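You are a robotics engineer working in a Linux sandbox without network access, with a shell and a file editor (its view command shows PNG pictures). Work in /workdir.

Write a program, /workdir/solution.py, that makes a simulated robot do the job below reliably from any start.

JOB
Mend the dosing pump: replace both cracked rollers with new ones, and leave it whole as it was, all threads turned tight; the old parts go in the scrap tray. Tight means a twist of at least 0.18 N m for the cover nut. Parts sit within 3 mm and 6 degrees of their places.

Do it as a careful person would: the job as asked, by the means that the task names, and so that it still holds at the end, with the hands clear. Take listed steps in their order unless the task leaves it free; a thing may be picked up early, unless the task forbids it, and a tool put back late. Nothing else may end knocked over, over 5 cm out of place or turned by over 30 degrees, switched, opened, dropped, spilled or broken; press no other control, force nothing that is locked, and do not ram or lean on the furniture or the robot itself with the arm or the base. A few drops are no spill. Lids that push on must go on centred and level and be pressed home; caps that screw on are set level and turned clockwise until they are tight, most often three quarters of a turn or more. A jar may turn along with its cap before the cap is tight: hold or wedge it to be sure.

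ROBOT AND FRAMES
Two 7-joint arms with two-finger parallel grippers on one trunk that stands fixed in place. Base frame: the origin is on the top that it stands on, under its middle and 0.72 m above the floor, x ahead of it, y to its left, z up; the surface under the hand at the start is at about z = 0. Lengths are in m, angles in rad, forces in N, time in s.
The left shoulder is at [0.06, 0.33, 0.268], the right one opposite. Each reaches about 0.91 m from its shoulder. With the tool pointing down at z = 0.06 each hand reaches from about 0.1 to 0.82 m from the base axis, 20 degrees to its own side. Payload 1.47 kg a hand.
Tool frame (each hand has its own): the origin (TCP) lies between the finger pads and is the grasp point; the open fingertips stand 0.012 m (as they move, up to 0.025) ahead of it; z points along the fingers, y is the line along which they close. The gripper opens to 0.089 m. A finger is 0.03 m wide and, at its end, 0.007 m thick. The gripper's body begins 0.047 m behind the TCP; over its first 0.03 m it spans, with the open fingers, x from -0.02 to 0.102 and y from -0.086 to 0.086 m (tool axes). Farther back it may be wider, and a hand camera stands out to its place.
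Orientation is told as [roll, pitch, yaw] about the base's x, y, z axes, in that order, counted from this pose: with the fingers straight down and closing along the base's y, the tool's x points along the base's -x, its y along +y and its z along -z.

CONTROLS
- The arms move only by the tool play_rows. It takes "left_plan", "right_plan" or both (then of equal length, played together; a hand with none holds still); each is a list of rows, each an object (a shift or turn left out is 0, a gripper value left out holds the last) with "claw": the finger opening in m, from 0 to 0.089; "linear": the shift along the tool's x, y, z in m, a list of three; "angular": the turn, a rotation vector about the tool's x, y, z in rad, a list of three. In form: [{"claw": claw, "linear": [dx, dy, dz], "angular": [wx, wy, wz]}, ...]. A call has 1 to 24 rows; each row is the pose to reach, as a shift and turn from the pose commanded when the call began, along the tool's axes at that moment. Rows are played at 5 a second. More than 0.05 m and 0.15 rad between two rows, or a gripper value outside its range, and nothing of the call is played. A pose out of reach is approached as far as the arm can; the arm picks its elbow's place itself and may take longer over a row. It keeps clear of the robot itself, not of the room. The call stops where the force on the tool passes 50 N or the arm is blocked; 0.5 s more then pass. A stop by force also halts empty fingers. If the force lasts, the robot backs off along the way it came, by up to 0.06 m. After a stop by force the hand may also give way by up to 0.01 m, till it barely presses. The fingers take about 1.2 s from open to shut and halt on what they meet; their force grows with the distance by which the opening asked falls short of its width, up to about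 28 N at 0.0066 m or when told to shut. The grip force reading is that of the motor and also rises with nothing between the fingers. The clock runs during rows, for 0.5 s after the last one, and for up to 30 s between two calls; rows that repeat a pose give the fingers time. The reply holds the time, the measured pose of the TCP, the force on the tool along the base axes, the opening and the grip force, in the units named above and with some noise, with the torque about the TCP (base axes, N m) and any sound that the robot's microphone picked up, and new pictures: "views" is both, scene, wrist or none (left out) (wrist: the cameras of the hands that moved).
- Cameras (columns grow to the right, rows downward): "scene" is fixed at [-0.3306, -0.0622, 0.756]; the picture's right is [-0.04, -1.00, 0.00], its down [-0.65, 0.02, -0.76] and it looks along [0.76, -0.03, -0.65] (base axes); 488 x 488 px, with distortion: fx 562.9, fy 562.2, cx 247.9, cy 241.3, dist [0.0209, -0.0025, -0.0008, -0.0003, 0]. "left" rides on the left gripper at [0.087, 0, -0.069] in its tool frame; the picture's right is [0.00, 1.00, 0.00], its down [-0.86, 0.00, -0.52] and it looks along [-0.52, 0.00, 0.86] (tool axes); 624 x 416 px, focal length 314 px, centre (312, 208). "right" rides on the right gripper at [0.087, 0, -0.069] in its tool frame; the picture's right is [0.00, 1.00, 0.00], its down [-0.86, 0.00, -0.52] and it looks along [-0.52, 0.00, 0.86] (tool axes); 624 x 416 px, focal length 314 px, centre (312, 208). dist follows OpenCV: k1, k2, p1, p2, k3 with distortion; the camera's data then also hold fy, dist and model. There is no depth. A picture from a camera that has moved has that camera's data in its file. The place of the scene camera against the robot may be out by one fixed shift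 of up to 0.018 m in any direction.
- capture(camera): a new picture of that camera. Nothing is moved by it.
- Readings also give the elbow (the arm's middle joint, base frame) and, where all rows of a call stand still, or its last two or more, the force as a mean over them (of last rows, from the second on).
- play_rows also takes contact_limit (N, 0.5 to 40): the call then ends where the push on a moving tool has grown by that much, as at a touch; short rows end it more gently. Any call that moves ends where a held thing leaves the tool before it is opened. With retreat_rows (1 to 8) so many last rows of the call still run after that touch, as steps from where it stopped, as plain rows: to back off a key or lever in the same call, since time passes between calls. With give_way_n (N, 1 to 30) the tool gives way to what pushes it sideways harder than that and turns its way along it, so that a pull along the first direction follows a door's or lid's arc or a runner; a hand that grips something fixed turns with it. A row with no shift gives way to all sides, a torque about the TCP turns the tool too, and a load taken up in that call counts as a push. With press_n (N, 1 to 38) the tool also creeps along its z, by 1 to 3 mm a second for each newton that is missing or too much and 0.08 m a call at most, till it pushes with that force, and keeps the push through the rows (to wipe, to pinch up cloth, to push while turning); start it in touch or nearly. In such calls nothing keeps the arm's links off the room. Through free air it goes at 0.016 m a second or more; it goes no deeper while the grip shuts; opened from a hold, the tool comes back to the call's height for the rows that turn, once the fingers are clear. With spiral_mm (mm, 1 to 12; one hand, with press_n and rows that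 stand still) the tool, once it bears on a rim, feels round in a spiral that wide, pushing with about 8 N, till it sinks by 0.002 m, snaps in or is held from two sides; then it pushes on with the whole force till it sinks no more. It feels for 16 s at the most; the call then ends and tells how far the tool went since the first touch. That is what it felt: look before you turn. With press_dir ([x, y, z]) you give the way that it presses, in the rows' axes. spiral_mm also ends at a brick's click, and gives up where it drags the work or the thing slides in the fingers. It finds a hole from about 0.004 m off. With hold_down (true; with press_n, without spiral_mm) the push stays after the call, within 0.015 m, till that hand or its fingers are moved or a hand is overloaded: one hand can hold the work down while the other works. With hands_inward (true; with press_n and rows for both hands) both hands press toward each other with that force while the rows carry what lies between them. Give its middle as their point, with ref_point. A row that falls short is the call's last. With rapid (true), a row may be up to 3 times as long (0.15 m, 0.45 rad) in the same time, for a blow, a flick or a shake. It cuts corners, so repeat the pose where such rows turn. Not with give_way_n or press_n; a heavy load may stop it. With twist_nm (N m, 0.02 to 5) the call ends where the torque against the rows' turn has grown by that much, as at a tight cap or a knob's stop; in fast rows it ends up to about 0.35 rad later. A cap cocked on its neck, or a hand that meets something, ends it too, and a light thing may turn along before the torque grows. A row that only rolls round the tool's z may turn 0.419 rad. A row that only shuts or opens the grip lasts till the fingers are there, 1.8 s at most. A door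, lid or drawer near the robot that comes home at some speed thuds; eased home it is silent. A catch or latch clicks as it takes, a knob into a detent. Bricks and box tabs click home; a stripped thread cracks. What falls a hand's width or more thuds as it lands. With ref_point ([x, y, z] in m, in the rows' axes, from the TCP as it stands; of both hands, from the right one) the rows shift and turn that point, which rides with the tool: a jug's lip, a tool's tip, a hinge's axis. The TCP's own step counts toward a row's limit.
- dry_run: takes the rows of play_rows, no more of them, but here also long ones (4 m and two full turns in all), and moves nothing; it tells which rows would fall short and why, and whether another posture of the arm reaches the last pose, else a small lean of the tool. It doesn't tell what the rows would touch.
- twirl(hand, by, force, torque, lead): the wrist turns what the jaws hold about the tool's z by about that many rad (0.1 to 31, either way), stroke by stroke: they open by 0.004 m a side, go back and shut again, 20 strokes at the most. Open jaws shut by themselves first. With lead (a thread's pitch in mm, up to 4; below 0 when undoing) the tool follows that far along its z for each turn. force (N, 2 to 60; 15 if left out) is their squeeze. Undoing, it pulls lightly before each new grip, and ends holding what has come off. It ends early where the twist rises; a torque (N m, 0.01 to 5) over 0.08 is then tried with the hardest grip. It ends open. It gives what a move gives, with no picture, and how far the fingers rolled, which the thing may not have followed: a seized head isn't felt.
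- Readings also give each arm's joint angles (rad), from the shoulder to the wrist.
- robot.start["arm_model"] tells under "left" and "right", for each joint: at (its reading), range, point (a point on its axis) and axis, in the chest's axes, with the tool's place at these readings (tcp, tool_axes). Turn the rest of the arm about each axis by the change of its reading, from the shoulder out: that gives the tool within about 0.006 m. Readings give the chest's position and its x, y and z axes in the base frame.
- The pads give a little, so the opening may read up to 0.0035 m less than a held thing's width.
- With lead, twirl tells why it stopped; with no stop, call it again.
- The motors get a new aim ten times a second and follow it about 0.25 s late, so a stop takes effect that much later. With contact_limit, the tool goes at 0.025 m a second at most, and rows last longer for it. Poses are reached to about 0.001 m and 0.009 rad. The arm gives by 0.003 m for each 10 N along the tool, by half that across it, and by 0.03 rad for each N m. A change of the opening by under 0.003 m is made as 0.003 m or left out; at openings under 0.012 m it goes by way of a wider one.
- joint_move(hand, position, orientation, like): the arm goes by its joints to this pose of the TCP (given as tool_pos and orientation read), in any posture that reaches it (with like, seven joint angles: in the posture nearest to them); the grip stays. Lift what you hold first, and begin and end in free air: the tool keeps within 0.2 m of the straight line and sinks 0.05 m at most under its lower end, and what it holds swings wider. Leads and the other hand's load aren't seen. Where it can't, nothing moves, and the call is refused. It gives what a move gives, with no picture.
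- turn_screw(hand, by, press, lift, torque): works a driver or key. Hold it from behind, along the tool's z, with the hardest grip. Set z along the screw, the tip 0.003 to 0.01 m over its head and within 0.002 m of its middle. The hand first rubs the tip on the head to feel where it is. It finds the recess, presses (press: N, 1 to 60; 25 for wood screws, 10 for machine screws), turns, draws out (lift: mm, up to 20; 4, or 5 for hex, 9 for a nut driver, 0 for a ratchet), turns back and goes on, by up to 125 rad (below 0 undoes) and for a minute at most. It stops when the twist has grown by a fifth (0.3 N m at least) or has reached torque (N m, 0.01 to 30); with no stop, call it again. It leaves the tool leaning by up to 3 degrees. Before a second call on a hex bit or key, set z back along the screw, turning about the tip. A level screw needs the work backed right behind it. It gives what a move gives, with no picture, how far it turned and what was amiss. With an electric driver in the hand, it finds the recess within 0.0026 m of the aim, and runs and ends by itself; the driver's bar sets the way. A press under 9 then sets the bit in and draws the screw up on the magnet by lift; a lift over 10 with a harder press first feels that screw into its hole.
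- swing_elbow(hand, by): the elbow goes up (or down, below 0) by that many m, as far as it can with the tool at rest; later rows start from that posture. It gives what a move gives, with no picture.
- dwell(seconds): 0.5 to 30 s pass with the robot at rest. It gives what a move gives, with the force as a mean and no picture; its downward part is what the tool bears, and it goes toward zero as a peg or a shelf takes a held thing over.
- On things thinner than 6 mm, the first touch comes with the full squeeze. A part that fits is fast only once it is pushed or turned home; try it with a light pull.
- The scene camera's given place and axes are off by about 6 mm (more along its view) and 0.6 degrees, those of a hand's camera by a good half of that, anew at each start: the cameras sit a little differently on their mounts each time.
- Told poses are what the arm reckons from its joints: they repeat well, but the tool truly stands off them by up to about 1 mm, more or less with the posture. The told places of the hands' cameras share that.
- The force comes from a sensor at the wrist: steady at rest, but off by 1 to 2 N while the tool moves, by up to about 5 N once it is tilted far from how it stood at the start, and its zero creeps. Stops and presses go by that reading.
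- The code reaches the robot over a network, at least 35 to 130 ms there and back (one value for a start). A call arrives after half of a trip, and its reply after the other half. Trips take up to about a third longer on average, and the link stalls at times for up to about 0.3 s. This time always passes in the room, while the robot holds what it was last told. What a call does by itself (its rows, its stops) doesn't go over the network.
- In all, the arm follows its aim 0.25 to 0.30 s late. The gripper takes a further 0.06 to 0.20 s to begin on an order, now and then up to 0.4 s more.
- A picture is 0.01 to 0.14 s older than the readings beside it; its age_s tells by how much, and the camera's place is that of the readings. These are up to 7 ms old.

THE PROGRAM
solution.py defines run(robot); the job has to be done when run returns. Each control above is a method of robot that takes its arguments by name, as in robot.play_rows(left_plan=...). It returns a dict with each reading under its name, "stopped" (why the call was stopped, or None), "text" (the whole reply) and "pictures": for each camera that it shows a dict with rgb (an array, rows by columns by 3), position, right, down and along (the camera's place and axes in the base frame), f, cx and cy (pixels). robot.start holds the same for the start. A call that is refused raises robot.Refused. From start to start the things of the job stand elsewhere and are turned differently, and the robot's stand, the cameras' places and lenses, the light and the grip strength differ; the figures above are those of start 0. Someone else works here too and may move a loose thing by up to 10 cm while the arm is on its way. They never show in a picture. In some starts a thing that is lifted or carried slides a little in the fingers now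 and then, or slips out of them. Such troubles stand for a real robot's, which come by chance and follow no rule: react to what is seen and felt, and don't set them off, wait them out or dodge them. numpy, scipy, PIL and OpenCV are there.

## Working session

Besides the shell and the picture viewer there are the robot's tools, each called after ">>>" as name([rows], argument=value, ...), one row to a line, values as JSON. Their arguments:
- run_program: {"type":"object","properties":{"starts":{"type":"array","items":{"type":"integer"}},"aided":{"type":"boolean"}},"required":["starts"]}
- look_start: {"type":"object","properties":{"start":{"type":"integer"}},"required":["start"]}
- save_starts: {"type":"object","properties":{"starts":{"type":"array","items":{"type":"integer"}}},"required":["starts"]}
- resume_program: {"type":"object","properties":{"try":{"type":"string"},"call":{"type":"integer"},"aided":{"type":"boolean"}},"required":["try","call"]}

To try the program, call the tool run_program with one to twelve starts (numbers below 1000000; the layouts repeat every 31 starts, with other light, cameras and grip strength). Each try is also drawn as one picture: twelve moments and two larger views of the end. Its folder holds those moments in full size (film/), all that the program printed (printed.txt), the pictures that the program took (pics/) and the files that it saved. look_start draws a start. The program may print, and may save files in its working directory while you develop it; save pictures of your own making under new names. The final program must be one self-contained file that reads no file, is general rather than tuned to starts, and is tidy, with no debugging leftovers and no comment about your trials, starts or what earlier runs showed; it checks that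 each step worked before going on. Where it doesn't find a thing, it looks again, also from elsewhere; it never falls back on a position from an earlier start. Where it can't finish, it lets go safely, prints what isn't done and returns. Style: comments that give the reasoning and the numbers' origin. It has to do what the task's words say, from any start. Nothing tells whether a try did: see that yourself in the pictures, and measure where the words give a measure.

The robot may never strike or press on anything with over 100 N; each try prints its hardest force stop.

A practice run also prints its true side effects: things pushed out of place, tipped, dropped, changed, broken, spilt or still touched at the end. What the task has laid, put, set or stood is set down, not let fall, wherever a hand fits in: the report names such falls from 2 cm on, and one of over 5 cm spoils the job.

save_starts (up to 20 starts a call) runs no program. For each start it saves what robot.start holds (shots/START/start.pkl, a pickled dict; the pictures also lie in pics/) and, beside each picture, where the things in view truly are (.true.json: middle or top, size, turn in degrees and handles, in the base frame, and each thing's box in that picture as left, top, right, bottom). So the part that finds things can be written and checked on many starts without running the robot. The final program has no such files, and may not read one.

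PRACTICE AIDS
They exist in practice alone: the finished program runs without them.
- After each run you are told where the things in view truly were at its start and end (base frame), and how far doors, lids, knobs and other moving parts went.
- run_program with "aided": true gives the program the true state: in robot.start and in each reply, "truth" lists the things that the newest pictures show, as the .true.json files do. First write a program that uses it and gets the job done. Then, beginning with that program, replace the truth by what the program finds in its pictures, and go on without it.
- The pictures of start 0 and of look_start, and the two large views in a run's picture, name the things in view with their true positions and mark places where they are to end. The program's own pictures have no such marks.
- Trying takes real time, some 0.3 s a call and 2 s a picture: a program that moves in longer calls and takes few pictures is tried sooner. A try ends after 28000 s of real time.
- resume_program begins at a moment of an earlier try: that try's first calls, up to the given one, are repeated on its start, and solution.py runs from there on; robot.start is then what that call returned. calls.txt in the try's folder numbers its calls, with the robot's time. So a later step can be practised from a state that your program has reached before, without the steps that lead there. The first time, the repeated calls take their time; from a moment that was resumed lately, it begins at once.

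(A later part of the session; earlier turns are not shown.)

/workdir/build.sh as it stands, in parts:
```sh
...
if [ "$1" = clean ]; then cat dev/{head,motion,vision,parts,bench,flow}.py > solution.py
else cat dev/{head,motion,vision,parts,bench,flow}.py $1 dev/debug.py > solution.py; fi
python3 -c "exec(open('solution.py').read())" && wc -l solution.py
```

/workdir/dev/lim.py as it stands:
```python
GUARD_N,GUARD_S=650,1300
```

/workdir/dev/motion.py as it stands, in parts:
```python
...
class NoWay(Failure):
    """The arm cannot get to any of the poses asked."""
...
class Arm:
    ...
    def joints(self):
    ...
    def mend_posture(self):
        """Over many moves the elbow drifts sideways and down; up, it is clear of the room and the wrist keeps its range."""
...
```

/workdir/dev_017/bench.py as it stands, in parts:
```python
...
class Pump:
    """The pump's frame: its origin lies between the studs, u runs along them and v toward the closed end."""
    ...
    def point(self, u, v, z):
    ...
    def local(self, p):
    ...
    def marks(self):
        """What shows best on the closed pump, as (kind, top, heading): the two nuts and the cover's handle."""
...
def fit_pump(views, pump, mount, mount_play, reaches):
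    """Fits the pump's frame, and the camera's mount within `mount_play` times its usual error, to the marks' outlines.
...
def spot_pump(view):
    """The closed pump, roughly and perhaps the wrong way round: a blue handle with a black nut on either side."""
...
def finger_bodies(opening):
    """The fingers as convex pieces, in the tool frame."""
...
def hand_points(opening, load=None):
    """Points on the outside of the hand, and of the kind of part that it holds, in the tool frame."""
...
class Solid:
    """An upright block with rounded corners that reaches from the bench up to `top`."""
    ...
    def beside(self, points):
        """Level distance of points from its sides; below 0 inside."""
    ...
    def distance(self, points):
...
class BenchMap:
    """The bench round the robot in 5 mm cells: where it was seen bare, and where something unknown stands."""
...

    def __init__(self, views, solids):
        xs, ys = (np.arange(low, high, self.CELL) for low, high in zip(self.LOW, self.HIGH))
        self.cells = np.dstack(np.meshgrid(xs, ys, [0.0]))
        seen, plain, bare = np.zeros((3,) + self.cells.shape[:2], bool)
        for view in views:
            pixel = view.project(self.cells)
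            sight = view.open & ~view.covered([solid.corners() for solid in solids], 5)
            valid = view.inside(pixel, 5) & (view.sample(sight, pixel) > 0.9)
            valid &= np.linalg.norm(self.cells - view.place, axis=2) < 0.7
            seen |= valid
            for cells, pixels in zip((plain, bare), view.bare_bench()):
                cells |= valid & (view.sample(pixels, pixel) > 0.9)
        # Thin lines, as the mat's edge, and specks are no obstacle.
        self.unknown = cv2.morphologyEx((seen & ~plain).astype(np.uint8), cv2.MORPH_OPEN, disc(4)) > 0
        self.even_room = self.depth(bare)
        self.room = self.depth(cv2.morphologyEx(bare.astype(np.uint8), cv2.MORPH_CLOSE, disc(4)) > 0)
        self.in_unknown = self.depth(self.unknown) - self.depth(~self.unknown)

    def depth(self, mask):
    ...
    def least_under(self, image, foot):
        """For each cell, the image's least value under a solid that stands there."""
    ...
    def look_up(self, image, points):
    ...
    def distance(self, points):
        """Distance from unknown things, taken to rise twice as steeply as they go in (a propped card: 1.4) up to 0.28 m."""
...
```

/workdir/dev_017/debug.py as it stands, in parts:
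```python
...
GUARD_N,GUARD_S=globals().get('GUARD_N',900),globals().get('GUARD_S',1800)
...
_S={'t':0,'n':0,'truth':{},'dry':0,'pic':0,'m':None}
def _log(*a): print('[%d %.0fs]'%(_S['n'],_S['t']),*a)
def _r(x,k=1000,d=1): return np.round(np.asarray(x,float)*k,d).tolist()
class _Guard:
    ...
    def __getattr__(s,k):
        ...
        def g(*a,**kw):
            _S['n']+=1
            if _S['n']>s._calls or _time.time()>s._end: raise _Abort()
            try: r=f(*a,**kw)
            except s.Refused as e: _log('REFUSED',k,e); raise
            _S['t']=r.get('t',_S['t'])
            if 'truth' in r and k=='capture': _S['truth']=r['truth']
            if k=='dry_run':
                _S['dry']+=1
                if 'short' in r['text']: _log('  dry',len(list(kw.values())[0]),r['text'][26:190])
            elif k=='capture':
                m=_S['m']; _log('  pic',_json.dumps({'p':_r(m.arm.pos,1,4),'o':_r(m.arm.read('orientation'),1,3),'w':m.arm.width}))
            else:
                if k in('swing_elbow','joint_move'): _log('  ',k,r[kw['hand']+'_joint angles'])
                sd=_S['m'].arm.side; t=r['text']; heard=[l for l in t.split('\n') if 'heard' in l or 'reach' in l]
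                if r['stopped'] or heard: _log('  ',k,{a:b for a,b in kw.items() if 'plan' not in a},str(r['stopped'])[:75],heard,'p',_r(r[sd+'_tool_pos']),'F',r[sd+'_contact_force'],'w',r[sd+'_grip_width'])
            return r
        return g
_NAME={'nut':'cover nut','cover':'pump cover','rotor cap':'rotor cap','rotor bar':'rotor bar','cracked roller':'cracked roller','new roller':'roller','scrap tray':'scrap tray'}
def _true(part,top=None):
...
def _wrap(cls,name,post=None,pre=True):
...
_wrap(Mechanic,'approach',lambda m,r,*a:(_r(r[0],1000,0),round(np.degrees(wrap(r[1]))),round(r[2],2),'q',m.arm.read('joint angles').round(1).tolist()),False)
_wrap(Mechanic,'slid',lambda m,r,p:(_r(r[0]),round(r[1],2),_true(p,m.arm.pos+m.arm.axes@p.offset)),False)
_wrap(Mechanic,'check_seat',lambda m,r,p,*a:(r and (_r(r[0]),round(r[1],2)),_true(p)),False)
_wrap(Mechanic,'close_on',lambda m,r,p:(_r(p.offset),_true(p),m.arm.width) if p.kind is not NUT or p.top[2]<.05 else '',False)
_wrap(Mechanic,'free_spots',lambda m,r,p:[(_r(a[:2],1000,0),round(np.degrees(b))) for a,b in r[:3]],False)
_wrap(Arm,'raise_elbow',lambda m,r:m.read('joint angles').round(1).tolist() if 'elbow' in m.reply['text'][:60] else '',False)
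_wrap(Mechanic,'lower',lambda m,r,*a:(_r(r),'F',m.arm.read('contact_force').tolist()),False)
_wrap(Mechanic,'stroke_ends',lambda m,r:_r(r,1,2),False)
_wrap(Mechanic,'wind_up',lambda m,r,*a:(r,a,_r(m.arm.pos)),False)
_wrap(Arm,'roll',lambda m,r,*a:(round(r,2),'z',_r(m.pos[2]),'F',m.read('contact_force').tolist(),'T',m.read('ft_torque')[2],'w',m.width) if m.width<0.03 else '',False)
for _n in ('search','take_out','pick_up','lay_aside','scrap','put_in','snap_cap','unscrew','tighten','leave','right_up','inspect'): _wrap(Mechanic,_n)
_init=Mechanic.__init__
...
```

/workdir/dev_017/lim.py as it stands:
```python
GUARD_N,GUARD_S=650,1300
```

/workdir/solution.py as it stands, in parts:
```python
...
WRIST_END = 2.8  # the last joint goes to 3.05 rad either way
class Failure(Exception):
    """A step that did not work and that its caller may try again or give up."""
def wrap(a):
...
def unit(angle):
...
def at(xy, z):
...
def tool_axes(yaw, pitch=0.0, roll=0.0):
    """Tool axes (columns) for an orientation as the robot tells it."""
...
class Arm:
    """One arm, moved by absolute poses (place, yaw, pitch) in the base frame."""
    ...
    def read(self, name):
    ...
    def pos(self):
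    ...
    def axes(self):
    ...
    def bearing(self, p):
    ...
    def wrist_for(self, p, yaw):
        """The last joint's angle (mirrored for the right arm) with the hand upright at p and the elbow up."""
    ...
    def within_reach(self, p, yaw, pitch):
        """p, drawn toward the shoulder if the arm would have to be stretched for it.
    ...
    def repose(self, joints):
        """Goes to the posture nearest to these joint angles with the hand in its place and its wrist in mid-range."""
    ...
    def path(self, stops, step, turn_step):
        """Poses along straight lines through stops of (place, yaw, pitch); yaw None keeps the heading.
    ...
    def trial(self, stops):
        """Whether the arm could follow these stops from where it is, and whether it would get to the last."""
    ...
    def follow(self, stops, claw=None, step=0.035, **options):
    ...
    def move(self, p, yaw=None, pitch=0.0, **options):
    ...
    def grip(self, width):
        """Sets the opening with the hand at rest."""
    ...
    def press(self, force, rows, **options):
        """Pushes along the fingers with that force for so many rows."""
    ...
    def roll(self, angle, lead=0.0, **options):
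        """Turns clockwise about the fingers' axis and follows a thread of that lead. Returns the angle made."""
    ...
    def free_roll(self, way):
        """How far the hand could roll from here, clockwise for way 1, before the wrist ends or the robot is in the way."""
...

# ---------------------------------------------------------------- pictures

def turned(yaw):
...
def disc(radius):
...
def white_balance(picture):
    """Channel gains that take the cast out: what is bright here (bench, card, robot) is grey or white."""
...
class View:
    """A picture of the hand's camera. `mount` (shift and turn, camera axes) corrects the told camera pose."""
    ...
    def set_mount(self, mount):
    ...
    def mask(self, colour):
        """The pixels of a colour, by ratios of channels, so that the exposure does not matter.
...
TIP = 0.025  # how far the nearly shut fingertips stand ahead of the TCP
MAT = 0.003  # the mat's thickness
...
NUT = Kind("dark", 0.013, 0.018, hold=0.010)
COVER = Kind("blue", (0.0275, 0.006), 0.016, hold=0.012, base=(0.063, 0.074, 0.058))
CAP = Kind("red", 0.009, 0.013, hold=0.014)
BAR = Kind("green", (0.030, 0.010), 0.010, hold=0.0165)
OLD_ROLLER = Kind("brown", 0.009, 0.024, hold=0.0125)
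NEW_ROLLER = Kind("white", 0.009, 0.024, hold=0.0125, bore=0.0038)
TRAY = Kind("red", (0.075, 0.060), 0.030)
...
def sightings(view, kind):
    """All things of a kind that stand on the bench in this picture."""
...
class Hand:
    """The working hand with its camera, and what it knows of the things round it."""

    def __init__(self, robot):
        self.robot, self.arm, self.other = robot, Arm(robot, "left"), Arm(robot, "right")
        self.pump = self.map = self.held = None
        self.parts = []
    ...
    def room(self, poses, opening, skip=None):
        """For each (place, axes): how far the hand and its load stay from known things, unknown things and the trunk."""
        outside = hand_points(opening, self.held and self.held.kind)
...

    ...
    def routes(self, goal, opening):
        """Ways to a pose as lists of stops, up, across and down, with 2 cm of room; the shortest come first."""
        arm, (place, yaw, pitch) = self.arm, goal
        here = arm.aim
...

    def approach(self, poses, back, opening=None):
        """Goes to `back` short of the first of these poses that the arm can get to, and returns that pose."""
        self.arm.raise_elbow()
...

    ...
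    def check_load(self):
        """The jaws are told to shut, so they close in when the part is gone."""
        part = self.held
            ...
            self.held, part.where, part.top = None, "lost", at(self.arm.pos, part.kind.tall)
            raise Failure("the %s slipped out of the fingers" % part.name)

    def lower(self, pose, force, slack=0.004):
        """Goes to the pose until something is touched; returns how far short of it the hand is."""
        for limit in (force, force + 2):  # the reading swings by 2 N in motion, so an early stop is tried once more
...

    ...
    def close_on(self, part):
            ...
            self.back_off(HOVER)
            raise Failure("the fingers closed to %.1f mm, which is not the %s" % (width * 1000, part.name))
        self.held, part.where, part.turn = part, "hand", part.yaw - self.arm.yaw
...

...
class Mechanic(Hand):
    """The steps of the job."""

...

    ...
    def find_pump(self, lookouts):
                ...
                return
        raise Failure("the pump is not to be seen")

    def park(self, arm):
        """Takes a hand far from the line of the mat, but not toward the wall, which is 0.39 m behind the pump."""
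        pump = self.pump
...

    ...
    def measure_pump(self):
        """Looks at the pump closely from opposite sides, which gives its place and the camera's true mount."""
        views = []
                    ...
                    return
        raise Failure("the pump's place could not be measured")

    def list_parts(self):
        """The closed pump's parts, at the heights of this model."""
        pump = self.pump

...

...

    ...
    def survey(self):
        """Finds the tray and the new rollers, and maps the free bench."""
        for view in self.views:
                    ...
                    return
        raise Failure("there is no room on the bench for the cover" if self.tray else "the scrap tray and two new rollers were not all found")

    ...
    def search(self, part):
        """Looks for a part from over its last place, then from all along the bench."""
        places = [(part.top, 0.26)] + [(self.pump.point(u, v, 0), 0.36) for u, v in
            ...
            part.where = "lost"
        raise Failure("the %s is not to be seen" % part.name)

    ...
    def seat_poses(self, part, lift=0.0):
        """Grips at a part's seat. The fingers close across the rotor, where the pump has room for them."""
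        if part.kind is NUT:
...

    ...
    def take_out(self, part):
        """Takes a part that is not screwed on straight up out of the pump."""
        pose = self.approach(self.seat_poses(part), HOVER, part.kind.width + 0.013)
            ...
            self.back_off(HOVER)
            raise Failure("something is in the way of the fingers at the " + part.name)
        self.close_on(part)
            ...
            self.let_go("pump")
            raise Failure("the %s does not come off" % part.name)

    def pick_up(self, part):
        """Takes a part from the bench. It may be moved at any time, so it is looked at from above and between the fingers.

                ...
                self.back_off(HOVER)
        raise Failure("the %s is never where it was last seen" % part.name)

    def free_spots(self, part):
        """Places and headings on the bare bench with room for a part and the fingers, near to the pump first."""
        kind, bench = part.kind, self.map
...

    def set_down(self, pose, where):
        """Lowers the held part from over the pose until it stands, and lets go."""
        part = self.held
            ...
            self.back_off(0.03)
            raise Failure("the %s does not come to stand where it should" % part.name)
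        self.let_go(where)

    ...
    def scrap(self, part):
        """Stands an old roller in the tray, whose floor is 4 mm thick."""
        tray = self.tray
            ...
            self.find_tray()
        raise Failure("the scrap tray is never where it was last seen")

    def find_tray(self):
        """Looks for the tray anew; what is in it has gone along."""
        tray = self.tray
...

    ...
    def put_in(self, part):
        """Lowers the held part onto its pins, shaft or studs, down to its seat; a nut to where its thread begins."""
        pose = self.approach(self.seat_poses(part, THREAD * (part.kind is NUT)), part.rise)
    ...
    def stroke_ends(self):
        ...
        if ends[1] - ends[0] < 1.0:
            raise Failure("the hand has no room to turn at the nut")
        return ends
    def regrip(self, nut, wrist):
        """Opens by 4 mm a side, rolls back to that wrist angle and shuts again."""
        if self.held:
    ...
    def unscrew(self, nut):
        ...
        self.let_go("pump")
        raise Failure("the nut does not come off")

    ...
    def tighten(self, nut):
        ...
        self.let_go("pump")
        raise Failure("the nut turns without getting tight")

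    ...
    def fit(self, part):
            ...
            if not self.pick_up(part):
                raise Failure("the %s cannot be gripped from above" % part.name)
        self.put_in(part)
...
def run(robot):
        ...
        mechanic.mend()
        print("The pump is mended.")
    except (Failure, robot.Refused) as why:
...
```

```bash
cd /workdir && python3 - <<'E'
def sub(f,a,b,n=1):
    s=open(f).read(); assert s.count(a)>=1,(f,a); open(f,'w').write(s.replace(a,b,n))
f='dev/bench.py'
sub(f,'def __init__(self, views, solids):','def __init__(self, views, solids, pump):')
sub(f,'''        self.unknown = cv2.morphologyEx((seen & ~plain).astype(np.uint8), cv2.MORPH_OPEN, disc(4)) > 0
        self.even_room = self.depth(bare)
        self.room = self.depth(cv2.morphologyEx(bare.astype(np.uint8), cv2.MORPH_CLOSE, disc(4)) > 0)
        self.in_unknown = self.depth(self.unknown) - self.depth(~self.unknown)
''','''        coarse = lambda mask, how: cv2.morphologyEx(mask.astype(np.uint8), how, disc(4)) > 0
        free, clutter = coarse(bare, cv2.MORPH_CLOSE), coarse(seen & ~plain, cv2.MORPH_OPEN)
        self.even_room, self.room, self.in_clutter = self.depth(bare), self.depth(free), self.depth(clutter)
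        # Behind the pump stands the leaflet, whose blank margin looks like bench: there only the surely bare counts as free.
        doubtful = (pump.local(self.cells)[..., 1] > 0.1) & ~free
        doubtful &= np.min([solid.beside(self.cells) for solid in solids], axis=0) > 0.03
        unknown = clutter | coarse(doubtful, cv2.MORPH_OPEN)
        self.in_unknown = self.depth(unknown) - self.depth(~unknown)
''')
E
cat > dev/flow.py <<'E'


# ---------------------------------------------------------------- the hand among the things

HOVER = 0.045  # from this far short of a grip the camera sees the part clear of the fingers
LEAD = 0.001  # the pitch of the studs' thread
THREAD = 0.006  # how far a nut screws down from where it first sits on its stud


class Part:
    """A thing of the job. `where` is "pump", "bench", "tray", "hand" or "lost"; `seat` is its place in the pump."""

    def __init__(self, name, kind, top, yaw, where, seat=None, rise=0.0):
        self.name, self.kind, self.top, self.yaw, self.where = name, kind, np.array(top, float), yaw, where
        self.seat, self.seat_yaw = seat, yaw
        self.rise = rise  # how far it must rise from its seat to be 8 mm clear of its pin, shaft or stud
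        self.turn, self.offset = 0.0, np.zeros(3)  # while it is held: its heading and its top's place in the tool frame
        self.floor = None  # the height that it stands on, known while it is where the hand put it
        self.spot = None  # the room kept for it on the bench
        self.missed = []  # places where a closer look did not show it

    def solids(self):
        kind = self.kind
        if self.where in ("hand", "lost"):
            return []
        if kind is TRAY:  # four walls, 3 mm thick
            axes, (a, b) = turned(self.yaw), kind.half
            return [Solid(self.top + axes @ [x, y, 0], self.yaw, half) for s in (-1, 1)
                    for x, y, half in ((s * (a - 0.002), 0, (0.002, b)), (0, s * (b - 0.002), (a, 0.002)))]
        solids = [Solid(self.top, self.yaw, kind.half, kind.radius if kind.round else 0)]
        return solids + ([Solid(self.top - [0, 0, kind.height], self.yaw, kind.base)] if kind.base else [])


def grip_pose(kind, top, yaw, pitch=0.0, shift=0.0):
    """The pose (place, yaw, pitch) that grips a part `shift` off the fingers' middle; None if under 5 mm of it is held.

    The fingertips go to their usual depth, or less deep if a leaning finger's corner would touch the bench.
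    """
    depth = min(TIP - kind.hold, kind.tall - 0.015 * abs(np.sin(pitch)) - 0.0015)
    if depth - shift * np.tan(pitch) < 0.005:
        return None
    return top + at(shift * unit(yaw), -depth) - TIP * tool_axes(yaw, pitch)[:, 2], yaw, pitch


def backed(pose, distance):
    place, yaw, pitch = pose
    return place - distance * tool_axes(yaw, pitch)[:, 2], yaw, pitch


class Hand:
    """The working hand with its camera, and what it knows of the things round it."""

    def __init__(self, robot):
        self.robot, self.arm, self.other = robot, Arm(robot, "left"), Arm(robot, "right")
        self.pump = self.map = self.held = None
        self.parts = []
        # The feet of both arms and the mast between them.
        self.trunk = [Solid(at(place, 0.6), 0, (r, r), r) for place, r in
                      ((self.arm.shoulder, 0.063), (self.other.shoulder, 0.063), ((0, 0), 0.05))]

    def look(self):
        arm = self.arm
        picture = self.robot.capture(camera=arm.side)["pictures"][arm.side]
        if arm.gains is None:
            arm.gains = white_balance(picture)
        return View(picture, arm.gains, arm.mount, [arm.pos + body @ arm.axes.T for body in finger_bodies(arm.width)])

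    def solids(self, skip=None):
        pump = self.pump
        fixed = [Solid(pump.point(u, v, top), pump.yaw, half) for u, v, *half, top in Pump.PIECES] if pump else []
        return fixed + [solid for part in self.parts if part is not skip for solid in part.solids()]

    def room(self, frames, opening, skip=None):
        """For each (place, axes): how far the hand and its load stay from known things, unknown things and the trunk."""
        outside = hand_points(opening, self.held and self.held.kind)
        points = np.array([place + outside @ axes.T for place, axes in frames])
        return [np.min([thing.distance(points).min(1) for thing in things] + [np.ones(len(frames))], axis=0)
                for things in (self.solids(skip), [self.map] if self.map else [], self.trunk)]

    def ranked(self, poses, opening, skip, costs):
        """The poses that touch nothing, best first: roomy, upright, easy on the wrist and well within reach."""
        if not poses:
            return []
        arm = self.arm
        frames = [(place, tool_axes(yaw, pitch)) for place, yaw, pitch in poses]
        known, unknown, trunk = np.minimum(*(self.room([(place - back * axes[:, 2], axes) for place, axes in frames],
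                                                       opening, skip) for back in (0, HOVER)))
        wrists = np.abs([arm.wrist_for(place, yaw) for place, yaw, _ in poses])
        stretch = np.array([np.linalg.norm(arm.within_reach(*pose) - pose[0]) for pose in poses])
        # The robot keeps the flange 0.2 m from the arm's own shoulder axis and 0.12 m from the other's.
        flanges = np.array([place - 0.12 * axes[:, 2] for place, axes in frames])[:, :2]
        own, foreign = (np.linalg.norm(flanges - shoulder, axis=1) for shoulder in (arm.shoulder, self.other.shoulder))
        score = (np.minimum(known, 0.015) + 0.5 * np.minimum(unknown, 0.035) + 0.3 * np.minimum(trunk, 0.025)
                 + 0.4 * np.minimum(own, 0.23) + 0.4 * np.minimum(foreign, 0.14) - stretch
                 - 0.02 * np.abs([pose[2] for pose in poses]) - 0.0005 * wrists - 0.03 * np.maximum(wrists - 2.4, 0))
        # Over its foot an arm is 15 mm thinner all round.
        possible = (known > 0.002) & (trunk > -0.008) & (stretch < 0.012) & (own > 0.16) & (foreign > 0.11)
        return [poses[k] for k in np.argsort(np.array(costs) - score) if possible[k]]

    def routes(self, goal, opening):
        """Ways to a pose as lists of stops, up, across and down, with 2 cm of room; the shortest come first."""
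        arm, (place, yaw, pitch) = self.arm, goal
        here = arm.aim
        wrists = (np.clip(arm.wrist, -WRIST_END, WRIST_END), arm.wrist_for(place, yaw))
        middle = (here + place)[:2] / 2
        # A way round leads farther from the trunk, where the hand also has room to turn.
        detours = [[]] + [[(middle + [out, 0], np.mean(wrists))] for out in (0.06, 0.13)]
        detours += [[(middle + [out, 0], wrist) for wrist in wrists] for out in (0.06, 0.15)]
        found = []
        for order, detour in enumerate(detours):
            for rise in np.arange(0, 0.25, 0.02):
                height = max(here[2], place[2]) + rise
                sinks = height > place[2] + 1e-4
                across = [(arm.within_reach(at(p, height), 0.0, 0.0), arm.bearing(p) + np.pi + wrist, 0.0)
                          for p, wrist in detour]
                across.append((arm.within_reach(at(place, height), yaw, pitch) if sinks else place, yaw, pitch))
                # The arm lags and would cut a corner, so each is given twice.
                stops = [(arm.within_reach(at(here, height), arm.yaw, arm.pitch), None, arm.pitch)] * 2 + across
                frames = [frame for frame in arm.path(stops, 0.015, 0.15) if frame[0][2] > height - 1e-4]
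                known, unknown, _ = self.room(frames, max(opening, arm.width))
                if min(known.min(), unknown.min()) > 0.02:
                    found.append((rise + 0.05 * order, stops + [across[-1], goal] * int(sinks)))
                    break
        return [stops for _, stops in sorted(found, key=lambda way: way[0])]

    def approach(self, poses, back, opening=None):
        """Goes to `back` short of the first of these poses that the arm can get to, and returns that pose."""
        self.arm.mend_posture()
        trials = 0
        for pose in poses[:30]:
            for stops in self.routes(backed(pose, back), opening or 0):
                trials += 1
                all_the_way, gets_there = self.arm.trial(stops + [pose])
                if all_the_way:
                    if self.go(stops, opening):
                        raise Failure("the %s arm was stopped on its way" % self.arm.side)
                    return pose
                if not gets_there:
                    break
            if trials > 40:
                break
        raise NoWay("the %s arm has no way there" % self.arm.side)

    def go(self, stops, opening=None, **options):
        stopped = self.arm.follow(stops, opening, **options)
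        self.check_load()
        return stopped

    def check_load(self):
        """The jaws are told to shut, so they close in when the part is gone."""
        part = self.held
        if part and self.arm.width < part.kind.width - 0.005:
            self.held, part.where, part.top, part.floor = None, "lost", at(self.arm.pos, part.kind.tall), None
            raise Failure("the %s slipped out of the fingers" % part.name)

    def lower(self, pose, force, slack=0.004):
        """Goes to the pose until something is touched; returns how far short of it the hand is."""
        for limit in (force, force + 2):  # the reading swings by 2 N in motion, so an early stop is tried once more
            stopped = self.go([pose], step=0.005, contact_limit=limit)
            short = (pose[0] - self.arm.pos) @ self.arm.axes[:, 2]
            if not stopped or short < slack:
                break
        return short

    def back_off(self, distance, **options):
        return self.go([(self.arm.aim - distance * self.arm.aim_axes[:, 2], None, self.arm.pitch)], **options)

    def lower_round(self, part, pose):
        """Takes the open fingers down on both sides of a part."""
        if self.lower(pose, 4) > 0.004:
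            self.back_off(HOVER, step=0.015)
            raise Failure("something is in the way of the fingers at the " + part.name)

    def close_on(self, part):
        width = self.arm.grip(0)
        if abs(width - part.kind.width) > 0.0035:  # the pads give by that much
            self.arm.grip(max(width, part.kind.width) + 0.012)
            self.back_off(HOVER, step=0.015)
            raise Failure("the fingers closed to %.1f mm, which is not the %s" % (width * 1000, part.name))
        self.held, part.where, part.turn = part, "hand", part.yaw - self.arm.yaw
        part.offset = self.arm.axes.T @ (part.top - self.arm.pos) * [1, 0, 1]  # the jaws centre it

    def let_go(self, where):
        part = self.held
        self.held, part.where, part.missed = None, where, []
        part.top, part.yaw = self.arm.pos + self.arm.axes @ part.offset, self.arm.yaw + part.turn
        part.floor = MAT * (part.top[2] - part.kind.tall > MAT / 2) if where == "bench" else None
        self.arm.grip(part.kind.width + 0.013)
        self.back_off(HOVER, step=0.015)

    def park(self, arm):
        """Takes a hand far from the line of the mat, but not toward the wall, which is 0.39 m behind the pump."""
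        pump = self.pump
        lane = np.array([pump.point(u, 0, 0)[:2] for u in np.arange(-0.4, 0.11, 0.05)])
        places = [arm.shoulder + reach * unit(angle) for reach in (0.26, 0.32, 0.38) for angle in np.radians(range(-45, 46, 10))]
        places.sort(key=lambda p: 9 * max(pump.local(p)[1] - 0.26, 0) - np.linalg.norm(lane - p, axis=1).min())
        # The right shoulder bulges toward the work unless it is flipped; that swing needs room behind.
        flip = arm.side == "right" and pump.local(arm.shoulder)[1] < 0.1
        for place in places[:4]:
            try:
                arm.mend_posture()
                arm.follow([(arm.within_reach(at(arm.pos, 0.43), arm.yaw, 0.0), None, 0.0),
                            (at(place, 0.43), arm.bearing(place) + np.pi + np.clip(arm.wrist, -2.2, 2.2), 0.0)], step=0.045)
                if flip:
                    arm.repose(at(place, 0.43), flipped=True)
                if not flip or abs(arm.joints[2]) > 2:
                    return
            except (Failure, self.robot.Refused):
                continue
        print("The %s arm could not be put quite out of the way." % arm.side)

    def change_hands(self):
        self.park(self.arm)
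        self.arm, self.other = self.other, self.arm
        if abs(self.arm.joints[2]) > 2:
            self.arm.repose(self.arm.pos)


# ---------------------------------------------------------------- getting to know the bench

class Surveyor(Hand):
    """Finds the things of the job, and finds them again."""

    def __init__(self, robot):
        super().__init__(robot)
        self.tray = None
        self.views, self.blocked = [], []
        self.main_arm = self.arm

    def look_down_on(self, place, height=0.36):
        """A picture from nearly straight over a place, or from as near to that as trunk and reach let the hand come."""
        arm = self.arm
        away = np.array([max(place[0], 0.23), place[1]]) - arm.shoulder
        place = at(arm.shoulder + away * max(0.28 / np.linalg.norm(away), 1), height)
        poses = [(arm.within_reach(place, yaw, 0.45), yaw, 0.45) for yaw in (0, 0.5, -0.5, 1.0, np.pi)
                 if abs(arm.wrist_for(place, yaw)) < 3.0]
        self.approach(poses, 0, None if self.held else 0.04)
        return self.look()

    def looks(self, places, height=0.36):
        """Pictures from over those of the places that the hand can get to, one by one."""
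        for place in places:
            try:
                yield self.look_down_on(place, height)
            except NoWay:
                continue

    def find_pump(self, lookouts):
        self.arm.move(at(self.arm.pos, max(self.arm.pos[2], 0.38)))
        self.views = []
        for view in self.looks(lookouts, 0.38):
            self.views.append(view)
            pump = spot_pump(view)
            facing = pump.facing(self.views) if pump else 0
            if abs(facing) > 0.3:
                self.pump = Pump(pump.place, pump.yaw + np.pi * (facing < 0))
                return
        raise Failure("the pump is not to be seen")

    def measure_pump(self):
        """Looks at the pump closely from opposite sides, which gives its place and the camera's true mount."""
        views, aside = [], at(unit(self.other.bearing(self.pump.place)), 0)
        for turns in ((1, 0.5, 1.5), (-1, -0.5, -1.5), (0, 2), (2, 0)):
            poses = [(self.pump.point(0, 0, 0.19) + shift * aside, self.pump.yaw + turn * np.pi / 2, 0.0)
                     for shift in (0, 0.04) for turn in turns]
            try:
                self.approach([pose for pose in poses if abs(self.arm.wrist_for(*pose[:2])) < WRIST_END], 0, 0.045)
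            except NoWay:
                continue
            views.append(self.look())
            if len(views) >= 2:
                pump, mount, share = fit_pump(views, self.pump, np.zeros(6), 1.0, (20, 10, 5, 3, 3))
                if share > 0.55:
                    self.pump, self.arm.mount = Pump(pump.place, pump.yaw + np.pi * (pump.facing(views) < 0)), mount
                    return
        raise Failure("the pump's place could not be measured")

    def list_parts(self):
        """The closed pump's parts, at the heights of this model."""
        pump = self.pump

        def part(name, kind, u, v, top, rise, turn=0.0):
            self.parts.append(Part(name, kind, pump.point(u, v, top), pump.yaw + turn, "pump", pump.point(u, v, top), rise))
            return self.parts[-1]

        self.nuts = [part("nut", NUT, side * Pump.STUD, 0, 0.127, 0.020) for side in (-1, 1)]
        self.cover = part("cover", COVER, 0, 0, 0.125, 0.082, np.pi / 2)
        self.cap = part("rotor cap", CAP, 0, Pump.ROTOR, 0.101, 0.020)
        self.bar = part("rotor bar", BAR, 0, Pump.ROTOR, 0.087, 0.027)
        self.old_rollers = [part("cracked roller", OLD_ROLLER, side * Pump.PIN, Pump.ROTOR, 0.077, 0.041) for side in (-1, 1)]

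    def loose(self, views, kind, skip=None):
        """Sightings on the bench, best first, that are neither a known thing, nor print, nor twice the same."""
        taken = [solid for solid in self.solids(skip) if solid.top[2] > 0.04] + self.trunk
        taken += [solid for part in self.parts if part is not skip and part.kind is kind for solid in part.solids()]
        found = []
        for seen in sorted((seen for view in views for seen in sightings(view, kind, skip and skip.floor)),
                           key=lambda seen: -seen.share):
            if (all(solid.beside(seen.top) > 0.002 for solid in taken)
                    and all(np.linalg.norm(seen.top - other.top) > max(0.015, kind.radius) for other in found)
                    and (self.map is None or self.map.look_up(self.map.in_clutter, seen.top) < 0.025)):
                found.append(seen)
        return found

    def survey(self):
        """Finds the tray and the new rollers, and maps the free bench."""
        for view in self.views:
            view.set_mount(self.arm.mount)
        lookouts = [(0.02, -0.02), (-0.3, -0.02), (-0.12, -0.12), (0.05, 0.15), (-0.45, 0.05), (0.08, -0.17), (-0.15, 0.1),
                    (-0.35, -0.15)]
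        pump_parts = self.parts
        for count, view in enumerate(self.looks([self.pump.point(u, v, 0) for u, v in lookouts])):
            self.views.append(view)
            if count == 0:
                continue
            self.map, self.parts = None, pump_parts
            trays = self.loose(self.views, TRAY)[:1]
            known = self.solids() + self.trunk + [Solid(seen.top, seen.yaw, TRAY.half) for seen in trays]
            self.map = BenchMap(self.views, known, self.pump)
            rollers = self.loose(self.views, NEW_ROLLER)[:2]
            if trays and len(rollers) == 2:
                self.tray = Part("scrap tray", TRAY, trays[0].top, trays[0].yaw, "bench")
                self.new_rollers = [Part("new roller", NEW_ROLLER, seen.top, self.pump.yaw, "bench", old.seat, old.rise)
                                    for seen, old in zip(rollers, self.old_rollers)]
                self.parts = pump_parts + [self.tray] + self.new_rollers
                spots = self.free_spots(self.cover)
                if spots:  # the largest part has the first choice
                    self.cover.spot = Solid(at(spots[0][0], COVER.tall), spots[0][1], COVER.base)
                    return
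        raise Failure("there is no room on the bench for the cover" if self.tray else
                      "the scrap tray and two new rollers were not all found")

    def free_spots(self, part):
        """Places and headings on the bare bench with room for a part and the fingers, near to the pump first."""
        kind, bench = part.kind, self.map
        kept = [other.spot for other in self.parts if other is not part and other.spot and other.where == "pump"]
        things = self.solids(part) + kept + self.blocked + [Solid(self.tray.top, self.tray.yaw, TRAY.half)]
        gaps = np.min([solid.beside(bench.cells) for solid in things] + [-bench.in_unknown], axis=0)
        trunk = np.min([solid.beside(bench.cells) for solid in self.trunk], axis=0)
        # An arm folds to 0.2 m and, lifting, stretches to 0.69 m; the bench ends 0.37 m before the pump.
        strain = np.max([np.abs(np.linalg.norm(bench.cells[..., :2] - arm.shoulder, axis=2) - 0.445)
                         for arm in (self.arm, self.main_arm)], axis=0)
        handy = (strain < 0.215) & (trunk > 0.09) & (np.abs(self.pump.local(bench.cells)[..., 1]) < 0.26)
        way = (np.linalg.norm(bench.cells[..., :2] - self.pump.place, axis=2) + 3 * np.maximum(0.13 - trunk, 0)
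               + 3 * np.maximum(strain - 0.16, 0))
        found = []
        for yaw in np.radians([0] if kind.round else range(0, 180, 15)):
            foot = Solid(np.zeros(3), yaw, kind.base or kind.half, kind.radius if kind.round else 0)
            gap, room, even_room, from_trunk = (bench.least_under(image, foot)
                                                for image in (gaps, bench.room, bench.even_room, trunk))
            cost = way + 0.25 * (even_room < 0.007) + 6 * np.maximum(0.045 - gap, 0)
            found += [(cost[row, column], bench.cells[row, column], yaw)
                      for row, column in np.argwhere(handy & (gap > 0.012) & (room > 0) & (from_trunk > 0.02))]
        spots = []
        for _, place, yaw in sorted(found, key=lambda spot: spot[0])[:3000]:
            if len(spots) < 6 and all(np.linalg.norm(place - other) > 0.03 for other, _ in spots):
                spots.append((place, yaw))
        return spots

    def recognise(self, part, view):
        """Takes the part's place from the picture, if that shows it within the 10 cm that it may have been moved, or so."""
        near = [seen for seen in self.loose([view], part.kind, part)
                if (part.where == "lost" or np.linalg.norm(seen.top - part.top) < 0.13)
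                and sum(np.linalg.norm(seen.top - place) < 0.012 for place in part.missed) < 2]
        if near:
            self.update(part, min(near, key=lambda seen: np.linalg.norm(seen.top - part.top)))
        return bool(near)

    @staticmethod
    def update(part, seen):
        if not part.kind.round:  # its ends look alike; it has turned the lesser way
            part.yaw += wrap(2 * (seen.yaw - part.yaw)) / 2
        if np.linalg.norm(seen.top - part.top) > 0.008:
            part.floor = None
        part.top, part.where = seen.top, "bench"

    def search(self, part):
        """Looks for a part from over its last place, then from all along the bench."""
        part.floor = None
        along = [self.pump.point(u, v, 0) for u, v in ((-0.15, 0), (0.05, 0), (-0.35, 0), (-0.15, -0.15), (-0.15, 0.12))]
        for places, height in (([part.top], 0.26), (along, 0.36)):
            for view in self.looks(places, height):
                if self.recognise(part, view):
                    return
                part.where = "lost"
        raise Failure("the %s is not to be seen" % part.name)

    def find_tray(self):
        """Looks for the tray anew; what is in it has gone along."""
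        tray = self.tray
        top, yaw = tray.top, tray.yaw
        self.search(tray)
        for part in self.parts:
            if part.where == "tray":
                part.top = tray.top + turned(tray.yaw - yaw) @ (part.top - top)

    def shows(self, part, top, yaw):
        """Whether a new picture shows the part within 4 mm of that place."""
        seen = settle(self.look(), part.kind, top, yaw)
        return seen.share > 0.4 and np.linalg.norm(seen.top - top) < 0.004


# ---------------------------------------------------------------- the job

class Mechanic(Surveyor):
    """The steps of the job."""

    # -------- taking and laying down

    def seat_poses(self, part, lift=0.0):
        """Grips at a part's seat. The fingers close across the rotor, where the pump has room for them."""
        if part.kind is NUT:
            yaws = self.arm.bearing(part.seat) + np.pi + np.array([0, 0.8, -0.8, 1.6, -1.6, 2.3, -2.3])
        elif part is self.held and not part.kind.round:
            yaws = [part.seat_yaw - part.turn + turn for turn in ((0, np.pi) if part.kind is BAR else (0,))]
        else:
            yaws = sorted((part.seat_yaw, part.seat_yaw + np.pi), key=lambda yaw: abs(self.arm.wrist_for(part.seat, yaw)))
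        offset = part.offset if part is self.held else [0, 0, part.kind.hold]
        return [(part.seat + [0, 0, lift] - tool_axes(yaw) @ offset, yaw, 0.0) for yaw in yaws]

    def take_out(self, part):
        """Takes a part that is not screwed on straight up out of the pump."""
        pose = self.approach(self.seat_poses(part), HOVER, part.kind.width + 0.013)
        self.lower_round(part, pose)
        self.close_on(part)
        if self.back_off(part.rise, step=0.005, contact_limit=25):  # the cap pops at under 10 N
            self.go([pose], step=0.005, contact_limit=5)
            self.let_go("pump")
            raise Failure("the %s does not come off" % part.name)

    def hover_over(self, part):
        """Goes to HOVER short of the best grip on a part that stands on the bench, and returns that grip's pose.

        A round part in a corner is gripped with a lean and little play; any other as it was in the pump.
        """
        kind = part.kind
        if kind.round:
            leans = [(0.0, 0.0)] + [(pitch, shift) for pitch in (-0.35, -0.55, 0.5, 0.8, 1.0) for shift in (0.0, -0.007, 0.007)]
            grips = [(yaw, pitch, shift, 0.3 * abs(shift)) for yaw in np.radians(range(0, 360, 10)) for pitch, shift in leans]
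        else:
            grips = [(part.yaw - part.turn + turn, 0.0, 0.0, cost) for turn, cost in ((0, 0.0), (np.pi, 0.02))]
        grips = [(grip_pose(kind, part.top, *grip), cost) for *grip, cost in grips]
        poses, costs = zip(*[grip for grip in grips if grip[0]])
        try:
            return self.approach(self.ranked(poses, kind.width + 0.018, part, costs), HOVER, kind.width + 0.018)
        except NoWay:
            return self.approach(self.ranked(poses, kind.width + 0.009, part, costs), HOVER, kind.width + 0.009)

    def pick_up(self, part):
        """Takes a part from the bench. It may be moved at any time, so it is looked at from above and between the fingers."""
        for _ in range(6):
            if part.where == "lost":
                self.search(part)
            place, yaw, pitch = self.hover_over(part)
            top, heading = part.top, part.yaw
            if not self.recognise(part, self.look()):
                part.where = "lost"
                part.missed.append(top)
            elif np.linalg.norm(part.top - top) < 0.008 and abs(part.yaw - heading) < 0.2:
                pose = place + part.top - top, yaw + part.yaw - heading, pitch
                self.go([backed(pose, 0.03)], step=0.01)
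                self.lower_round(part, pose)
                if self.shows(part, part.top, part.yaw):
                    self.close_on(part)
                    self.back_off(0.02, step=0.007)
                    return
                self.back_off(HOVER, step=0.015)
        raise Failure("the %s is never where it was last seen" % part.name)

    def fetch(self, part):
        """Has the other hand bring a part that the working hand cannot get at."""
        self.change_hands()
        try:
            self.search(part)
            self.pick_up(part)
            self.lay_aside(part)
        finally:
            self.empty_hand()
            self.change_hands()

    def get_hold(self, part):
        """Takes the part from wherever it is."""
        if part.where == "lost":
            self.search(part)
        if part.where == "pump":
            (self.unscrew if part.kind is NUT else self.take_out)(part)
        elif part.where == "bench":
            try:
                self.pick_up(part)
            except NoWay:
                self.fetch(part)
                self.pick_up(part)

    def set_down(self, pose, where):
        """Lowers the held part from over the pose until it stands, and lets go."""
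        part = self.held
        # The pose is for the bench itself; on the mat the part stands 3 mm sooner, having slid perhaps 10 mm sooner.
        short = self.lower((pose[0] - [0, 0, 0.005], *pose[1:]), 3, 0.010) - 0.005
        if not -0.004 < short < 0.016:
            self.blocked.append(Solid(at(pose[0], 0), 0, (0.01, 0.01)))
            self.back_off(0.03)
            raise Failure("the %s does not come to stand where it should" % part.name)
        self.let_go(where)

    def lay_aside(self, part):
        pitch, poses, costs = round(self.arm.pitch * 20) / 20, [], []
        for order, (spot, heading) in enumerate(self.free_spots(part)):
            for yaw in np.radians(range(0, 360, 20)) if part.kind.round else heading - part.turn + np.array([0, np.pi]):
                poses.append((at(spot, part.kind.tall) - tool_axes(yaw, pitch) @ part.offset, yaw, pitch))
                costs.append(0.002 * order + 0.001 * abs(self.arm.wrist_for(spot, yaw) - self.arm.wrist))
        if not poses:
            raise Failure("there is no room on the bench for the " + part.name)
        self.set_down(self.approach(self.ranked(poses, part.kind.width + 0.016, part, costs), 0.025), "bench")

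    def empty_hand(self):
        """Lays down what the hand still holds: on a free spot or, failing that, on whatever is right under it."""
        try:
            if self.held:
                self.lay_aside(self.held)
        except (Failure, self.robot.Refused):
            if self.held:
                self.lower((at(self.arm.pos, 0.02), None, self.arm.pitch), 3)
                self.let_go("lost")

    def scrap(self, part):
        """Stands an old roller in the tray, whose floor is 4 mm thick."""
        tray = self.tray
        for _ in range(4):
            tops = [at(tray.top + turned(tray.yaw) @ [x, y, 0], tray.top[2] - TRAY.tall + 0.004 + part.kind.tall)
                    for x in np.linspace(-0.045, 0.045, 5) for y in np.linspace(-0.03, 0.03, 3)]
            poses = [(top - tool_axes(yaw, pitch) @ part.offset, yaw, pitch)
                     for top in tops for yaw in np.radians(range(0, 360, 30)) for pitch in (0.0, -0.35)]
            costs = [0.01 * np.linalg.norm((place - tray.top)[:2])
                     + 0.001 * abs(self.arm.wrist_for(place, yaw) - self.arm.wrist) for place, yaw, _ in poses]
            pose = self.approach(self.ranked(poses, part.kind.width + 0.013, part, costs), 0.11)
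            seen = settle(self.look(), TRAY, tray.top, tray.yaw, (8, 4, 3))
            if seen.share > 0.45 and np.linalg.norm(seen.top - tray.top) < 0.006:
                self.go([backed(pose, 0.035)])
                return self.set_down(pose, "tray")
            self.find_tray()
        raise Failure("the scrap tray is never where it was last seen")

    # -------- putting in

    def check_grip(self, part):
        """A part that has slid in the fingers would miss its pin; in a true grip it is seen within 1.5 mm."""
        top = self.arm.pos + self.arm.axes @ part.offset
        seen = settle(self.look(), part.kind, top, self.arm.yaw + part.turn, (12, 6, 3))
        if seen.share > 0.6 and np.linalg.norm(seen.top - top) > 0.0035:
            raise Failure("the %s has slid in the fingers" % part.name)

    def put_in(self, part):
        """Lowers the held part onto its pins, shaft or studs, down to its seat; a nut to where its thread begins."""
        lift = THREAD * (part.kind is NUT)
        pose = self.approach(self.seat_poses(part, lift), part.rise)
        self.check_grip(part)
        self.arm.heard = ""
        short = self.lower(backed(pose, -0.002), 4, 0.005) - 0.002
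        for _ in range(2):
            if short > 0.0025:  # it stands on a tip; the chamfers lead in from 1.5 mm, a spiral from 4 mm
                self.arm.press(6, 5, spiral_mm=4)
                self.check_load()
                short = self.arm.pos[2] - pose[0][2]
        # On a tip a part stands 6 mm high or more; in its seat it may seem 3 mm high if the mat was misjudged.
        if short > 0.0045 or (part.kind is CAP and not self.snap()):
            self.go([backed(pose, part.rise)], step=0.005)
            raise Failure("the %s does not go home" % part.name)
        self.let_go("pump")
        self.check_seat(part, lift)

    def snap(self):
        """Presses ever harder until the snap is heard."""
        for force in (12, 18, 24):
            self.arm.press(force, 8)
            self.check_load()
            if "snap" in self.arm.heard:
                return True
        return False

    def check_seat(self, part, lift=0.0):
        """Makes sure, if need be from a second height, that the part has stayed where it was let go."""
        part.top, part.yaw = part.seat + [0, 0, lift], part.seat_yaw
        for _ in range(2):
            if self.shows(part, part.top, part.yaw):
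                return
            self.back_off(0.03)
        part.where = "lost"
        raise Failure("the %s is not seen in its seat" % part.name)

    # -------- the nuts

    def reach_for(self, nut):
        """Takes the open fingers to a nut on its stud. Returns the wrist's angles at the clockwise and the other end."""
        self.lower_round(nut, self.approach(self.seat_poses(nut, nut.top[2] - nut.seat[2]), HOVER, NUT.width + 0.012))
        ends = [self.arm.wrist - self.arm.free_roll(way) for way in (1, -1)]
        if ends[1] - ends[0] < 1.0:
            raise Failure("the hand has no room to turn at the nut")
        return ends

    def regrip(self, nut, wrist):
        """Opens by 4 mm a side, rolls back to that wrist angle and shuts again."""
        if self.held:
            self.held, nut.where = None, "pump"
            self.arm.grip(NUT.width + 0.008)
        self.arm.roll(self.arm.wrist - wrist)
        self.close_on(nut)

    def screw(self, nut, angle, **options):
        nut.top[2] -= self.arm.roll(angle, LEAD, **options) * LEAD / (2 * np.pi)

    def unscrew(self, nut):
        clockwise, anticlockwise = self.reach_for(nut)
        for _ in range(80):
            self.regrip(nut, clockwise)
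            self.screw(nut, self.arm.wrist - anticlockwise)
            risen = nut.top[2] - nut.seat[2]
            if risen > THREAD + 0.0002:
                here = (self.arm.aim, None, 0.0)
                if not self.back_off(0.004, step=0.001, contact_limit=5):
                    self.back_off(nut.rise, step=0.005)
                    return
                self.go([here])
            if risen > 2 * THREAD:
                break
        self.let_go("pump")
        nut.top = nut.seat + [0, 0, THREAD / 2]
        raise Failure("the nut does not come off")

    def wind_up(self, nut, end, zero, twists):
        """Turns on in steps, noting the twist after each, until the nut is tight, the stroke ends or nothing bears.

        Tight is the 0.18 N m asked for and three times a reading's noise, thrice over. The pads let the nut
        slip at 0.3 to 0.45 N m, so with a weak grip ten steps of slipping over 0.23 N m have to do.
        """
        idle = 0
        for _ in range(int((self.arm.wrist - end) / 0.15)):
            self.screw(nut, 0.15)
            twists.append(self.arm.read("ft_torque")[2] - zero)
            over = lambda least: sum(twist > least for twist in twists)
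            if over(0.28) >= 3 or (over(0.23) >= 3 and over(0.15) >= 10):
                return True
            idle = 0 if twists[-1] > 0.1 else idle + 1
            if idle > 7:
                break
        return False

    def tighten(self, nut):
        clockwise, anticlockwise = self.reach_for(nut)
        zero, twists = np.mean([self.robot.dwell(seconds=0.5)[self.arm.side + "_ft_torque"][2] for _ in range(3)]), []
        for _ in range(80):
            self.regrip(nut, anticlockwise)
            bears = max(twists[-3:], default=0) > 0.1
            if not bears:
                self.screw(nut, self.arm.wrist - clockwise, twist_nm=0.1)
            if (bears or self.arm.reply["stopped"]) and self.wind_up(nut, clockwise, zero, twists):
                self.let_go("pump")
                return self.check_seat(nut)
            if nut.top[2] < nut.seat[2] - 0.002:
                break
        self.let_go("pump")
        nut.top = nut.seat + [0, 0, THREAD / 2]
        raise Failure("the nut turns without getting tight")

    # -------- whole steps

    def remove(self, part):
        self.get_hold(part)
        if part.kind is OLD_ROLLER:
            self.scrap(part)
        else:
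            self.lay_aside(part)

    def fit(self, part):
        for _ in range(3):
            if part is self.held:  # the grip has slid or leans, and does not fit into the pump
                self.lay_aside(part)
            self.get_hold(part)
            if abs(self.arm.pitch) < 0.1:
                self.put_in(part)
                return self.tighten(part) if part.kind is NUT else None
        raise Failure("the %s cannot be gripped from above" % part.name)

    def attempt(self, step, *arguments):
        """Does a step, and again from the state that it was left in if it fails."""
        for left in range(4, -1, -1):
            try:
                return step(*arguments)
            except (Failure, self.robot.Refused) as why:
                if not left:
                    raise
                print("Trying again:", why)

    def prepare(self):
        """The left hand, which starts over the work, does the job unless a nut lies beyond its reach."""
        side = self.arm.pos[1]
        self.attempt(self.find_pump, [(0.25, side), (0.25, side - 0.15), (0.4, side - 0.1), (0.3, side + 0.2), (0.5, side + 0.1)])
        if max(np.linalg.norm(top[:2] - self.arm.shoulder) for _, top, _ in self.pump.marks()) > 0.69:
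            self.change_hands()
            self.main_arm = self.arm
            self.attempt(self.find_pump, [self.pump.point(u, v, 0) for u, v in ((-0.03, -0.02), (0.05, 0), (-0.1, 0.05))])
        else:
            self.park(self.other)
        self.attempt(self.measure_pump)
        self.list_parts()
        self.survey()
        return ([(self.remove, part) for part in self.nuts + [self.cover, self.cap, self.bar] + self.old_rollers]
                + [(self.fit, part) for part in self.new_rollers + [self.bar, self.cap, self.cover] + self.nuts])

    def leave(self):
        """Puts down what is held and takes the hand up, clear of the work."""
        self.empty_hand()
        arm = self.arm
        self.go([(arm.within_reach(at(arm.pos, max(arm.pos[2], 0.28)), arm.yaw, arm.pitch), None, arm.pitch)])


def run(robot):
    mechanic, steps = Mechanic(robot), None
    try:
        steps = mechanic.prepare()
        while steps:
            mechanic.attempt(*steps[0])
            del steps[0]
        print("The pump is mended.")
    except (Failure, robot.Refused) as why:
        print("Stopped:", why)
        print("Not done:", ", ".join("%s %s" % (step.__name__, part.name) for step, part in steps) if steps else "the whole job")
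    try:
        mechanic.leave()
    except (Failure, robot.Refused) as why:
        print("The hand could not be taken clear:", why)
E
python3 - <<'E'
def sub(f,a,b,n=1):
    s=open(f).read(); assert s.count(a)>=1,(f,a); open(f,'w').write(s.replace(a,b,n))
f='dev/debug.py'
s=open(f).read()
a=s.index("_wrap(Mechanic,'slid'"); b=s.index("_wrap(Mechanic,'close_on'")
s=s[:a]+'''_settle=settle
def settle(view,kind,top,yaw,reaches=(7,4,3)):
    import sys
    r=_settle(view,kind,top,yaw,reaches); fn=sys._getframe(1).f_code.co_name
    if fn!='sightings':
        p=sys._getframe(1).f_locals.get('part'); p=_S['m'].tray if kind is TRAY else p
        _log('  seen',fn,_r(r.top-top),round(r.share,2),_true(p,top) if p else '')
    return r
'''+s[b:]
s=s.replace("_wrap(Arm,'raise_elbow'","#")
s=s.replace("_wrap(Mechanic,'stroke_ends'","_wrap(Mechanic,'reach_for'")
s=s.replace("lambda m,r,*a:(r,a,_r(m.arm.pos)),False)","lambda m,r,*a:(r,round(a[2],2),_r(a[3],1,2),_r(m.arm.pos),_r(a[0].top[2])),False)")
s=s.replace("if m.width<0.03 else ''","if m.width<0.03 and abs(r)>.16 else ''")
s=s.replace("'snap_cap',","'fetch',")
s=s.replace("str(r['stopped'])[:75]","str(r['stopped'])[:75 if 'as much as' in str(r['stopped']) else 200]")
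open(f,'w').write(s)
open('dev/lim.py','w').write('GUARD_N,GUARD_S=1000,1900\n')
E
./build.sh dev/lim.py; awk 'length>130{print FILENAME": "FNR": "length}' dev/{head,motion,vision,parts,bench,flow}.py; python3 -m pyflakes solution.py 2>/dev/null | head
```

```text
1542 solution.py
dev/motion.py: 221: 136
dev/parts.py: 81: 136
dev/bench.py: 92: 132
dev/bench.py: 103: 134
dev/bench.py: 105: 131
dev/bench.py: 108: 136
```

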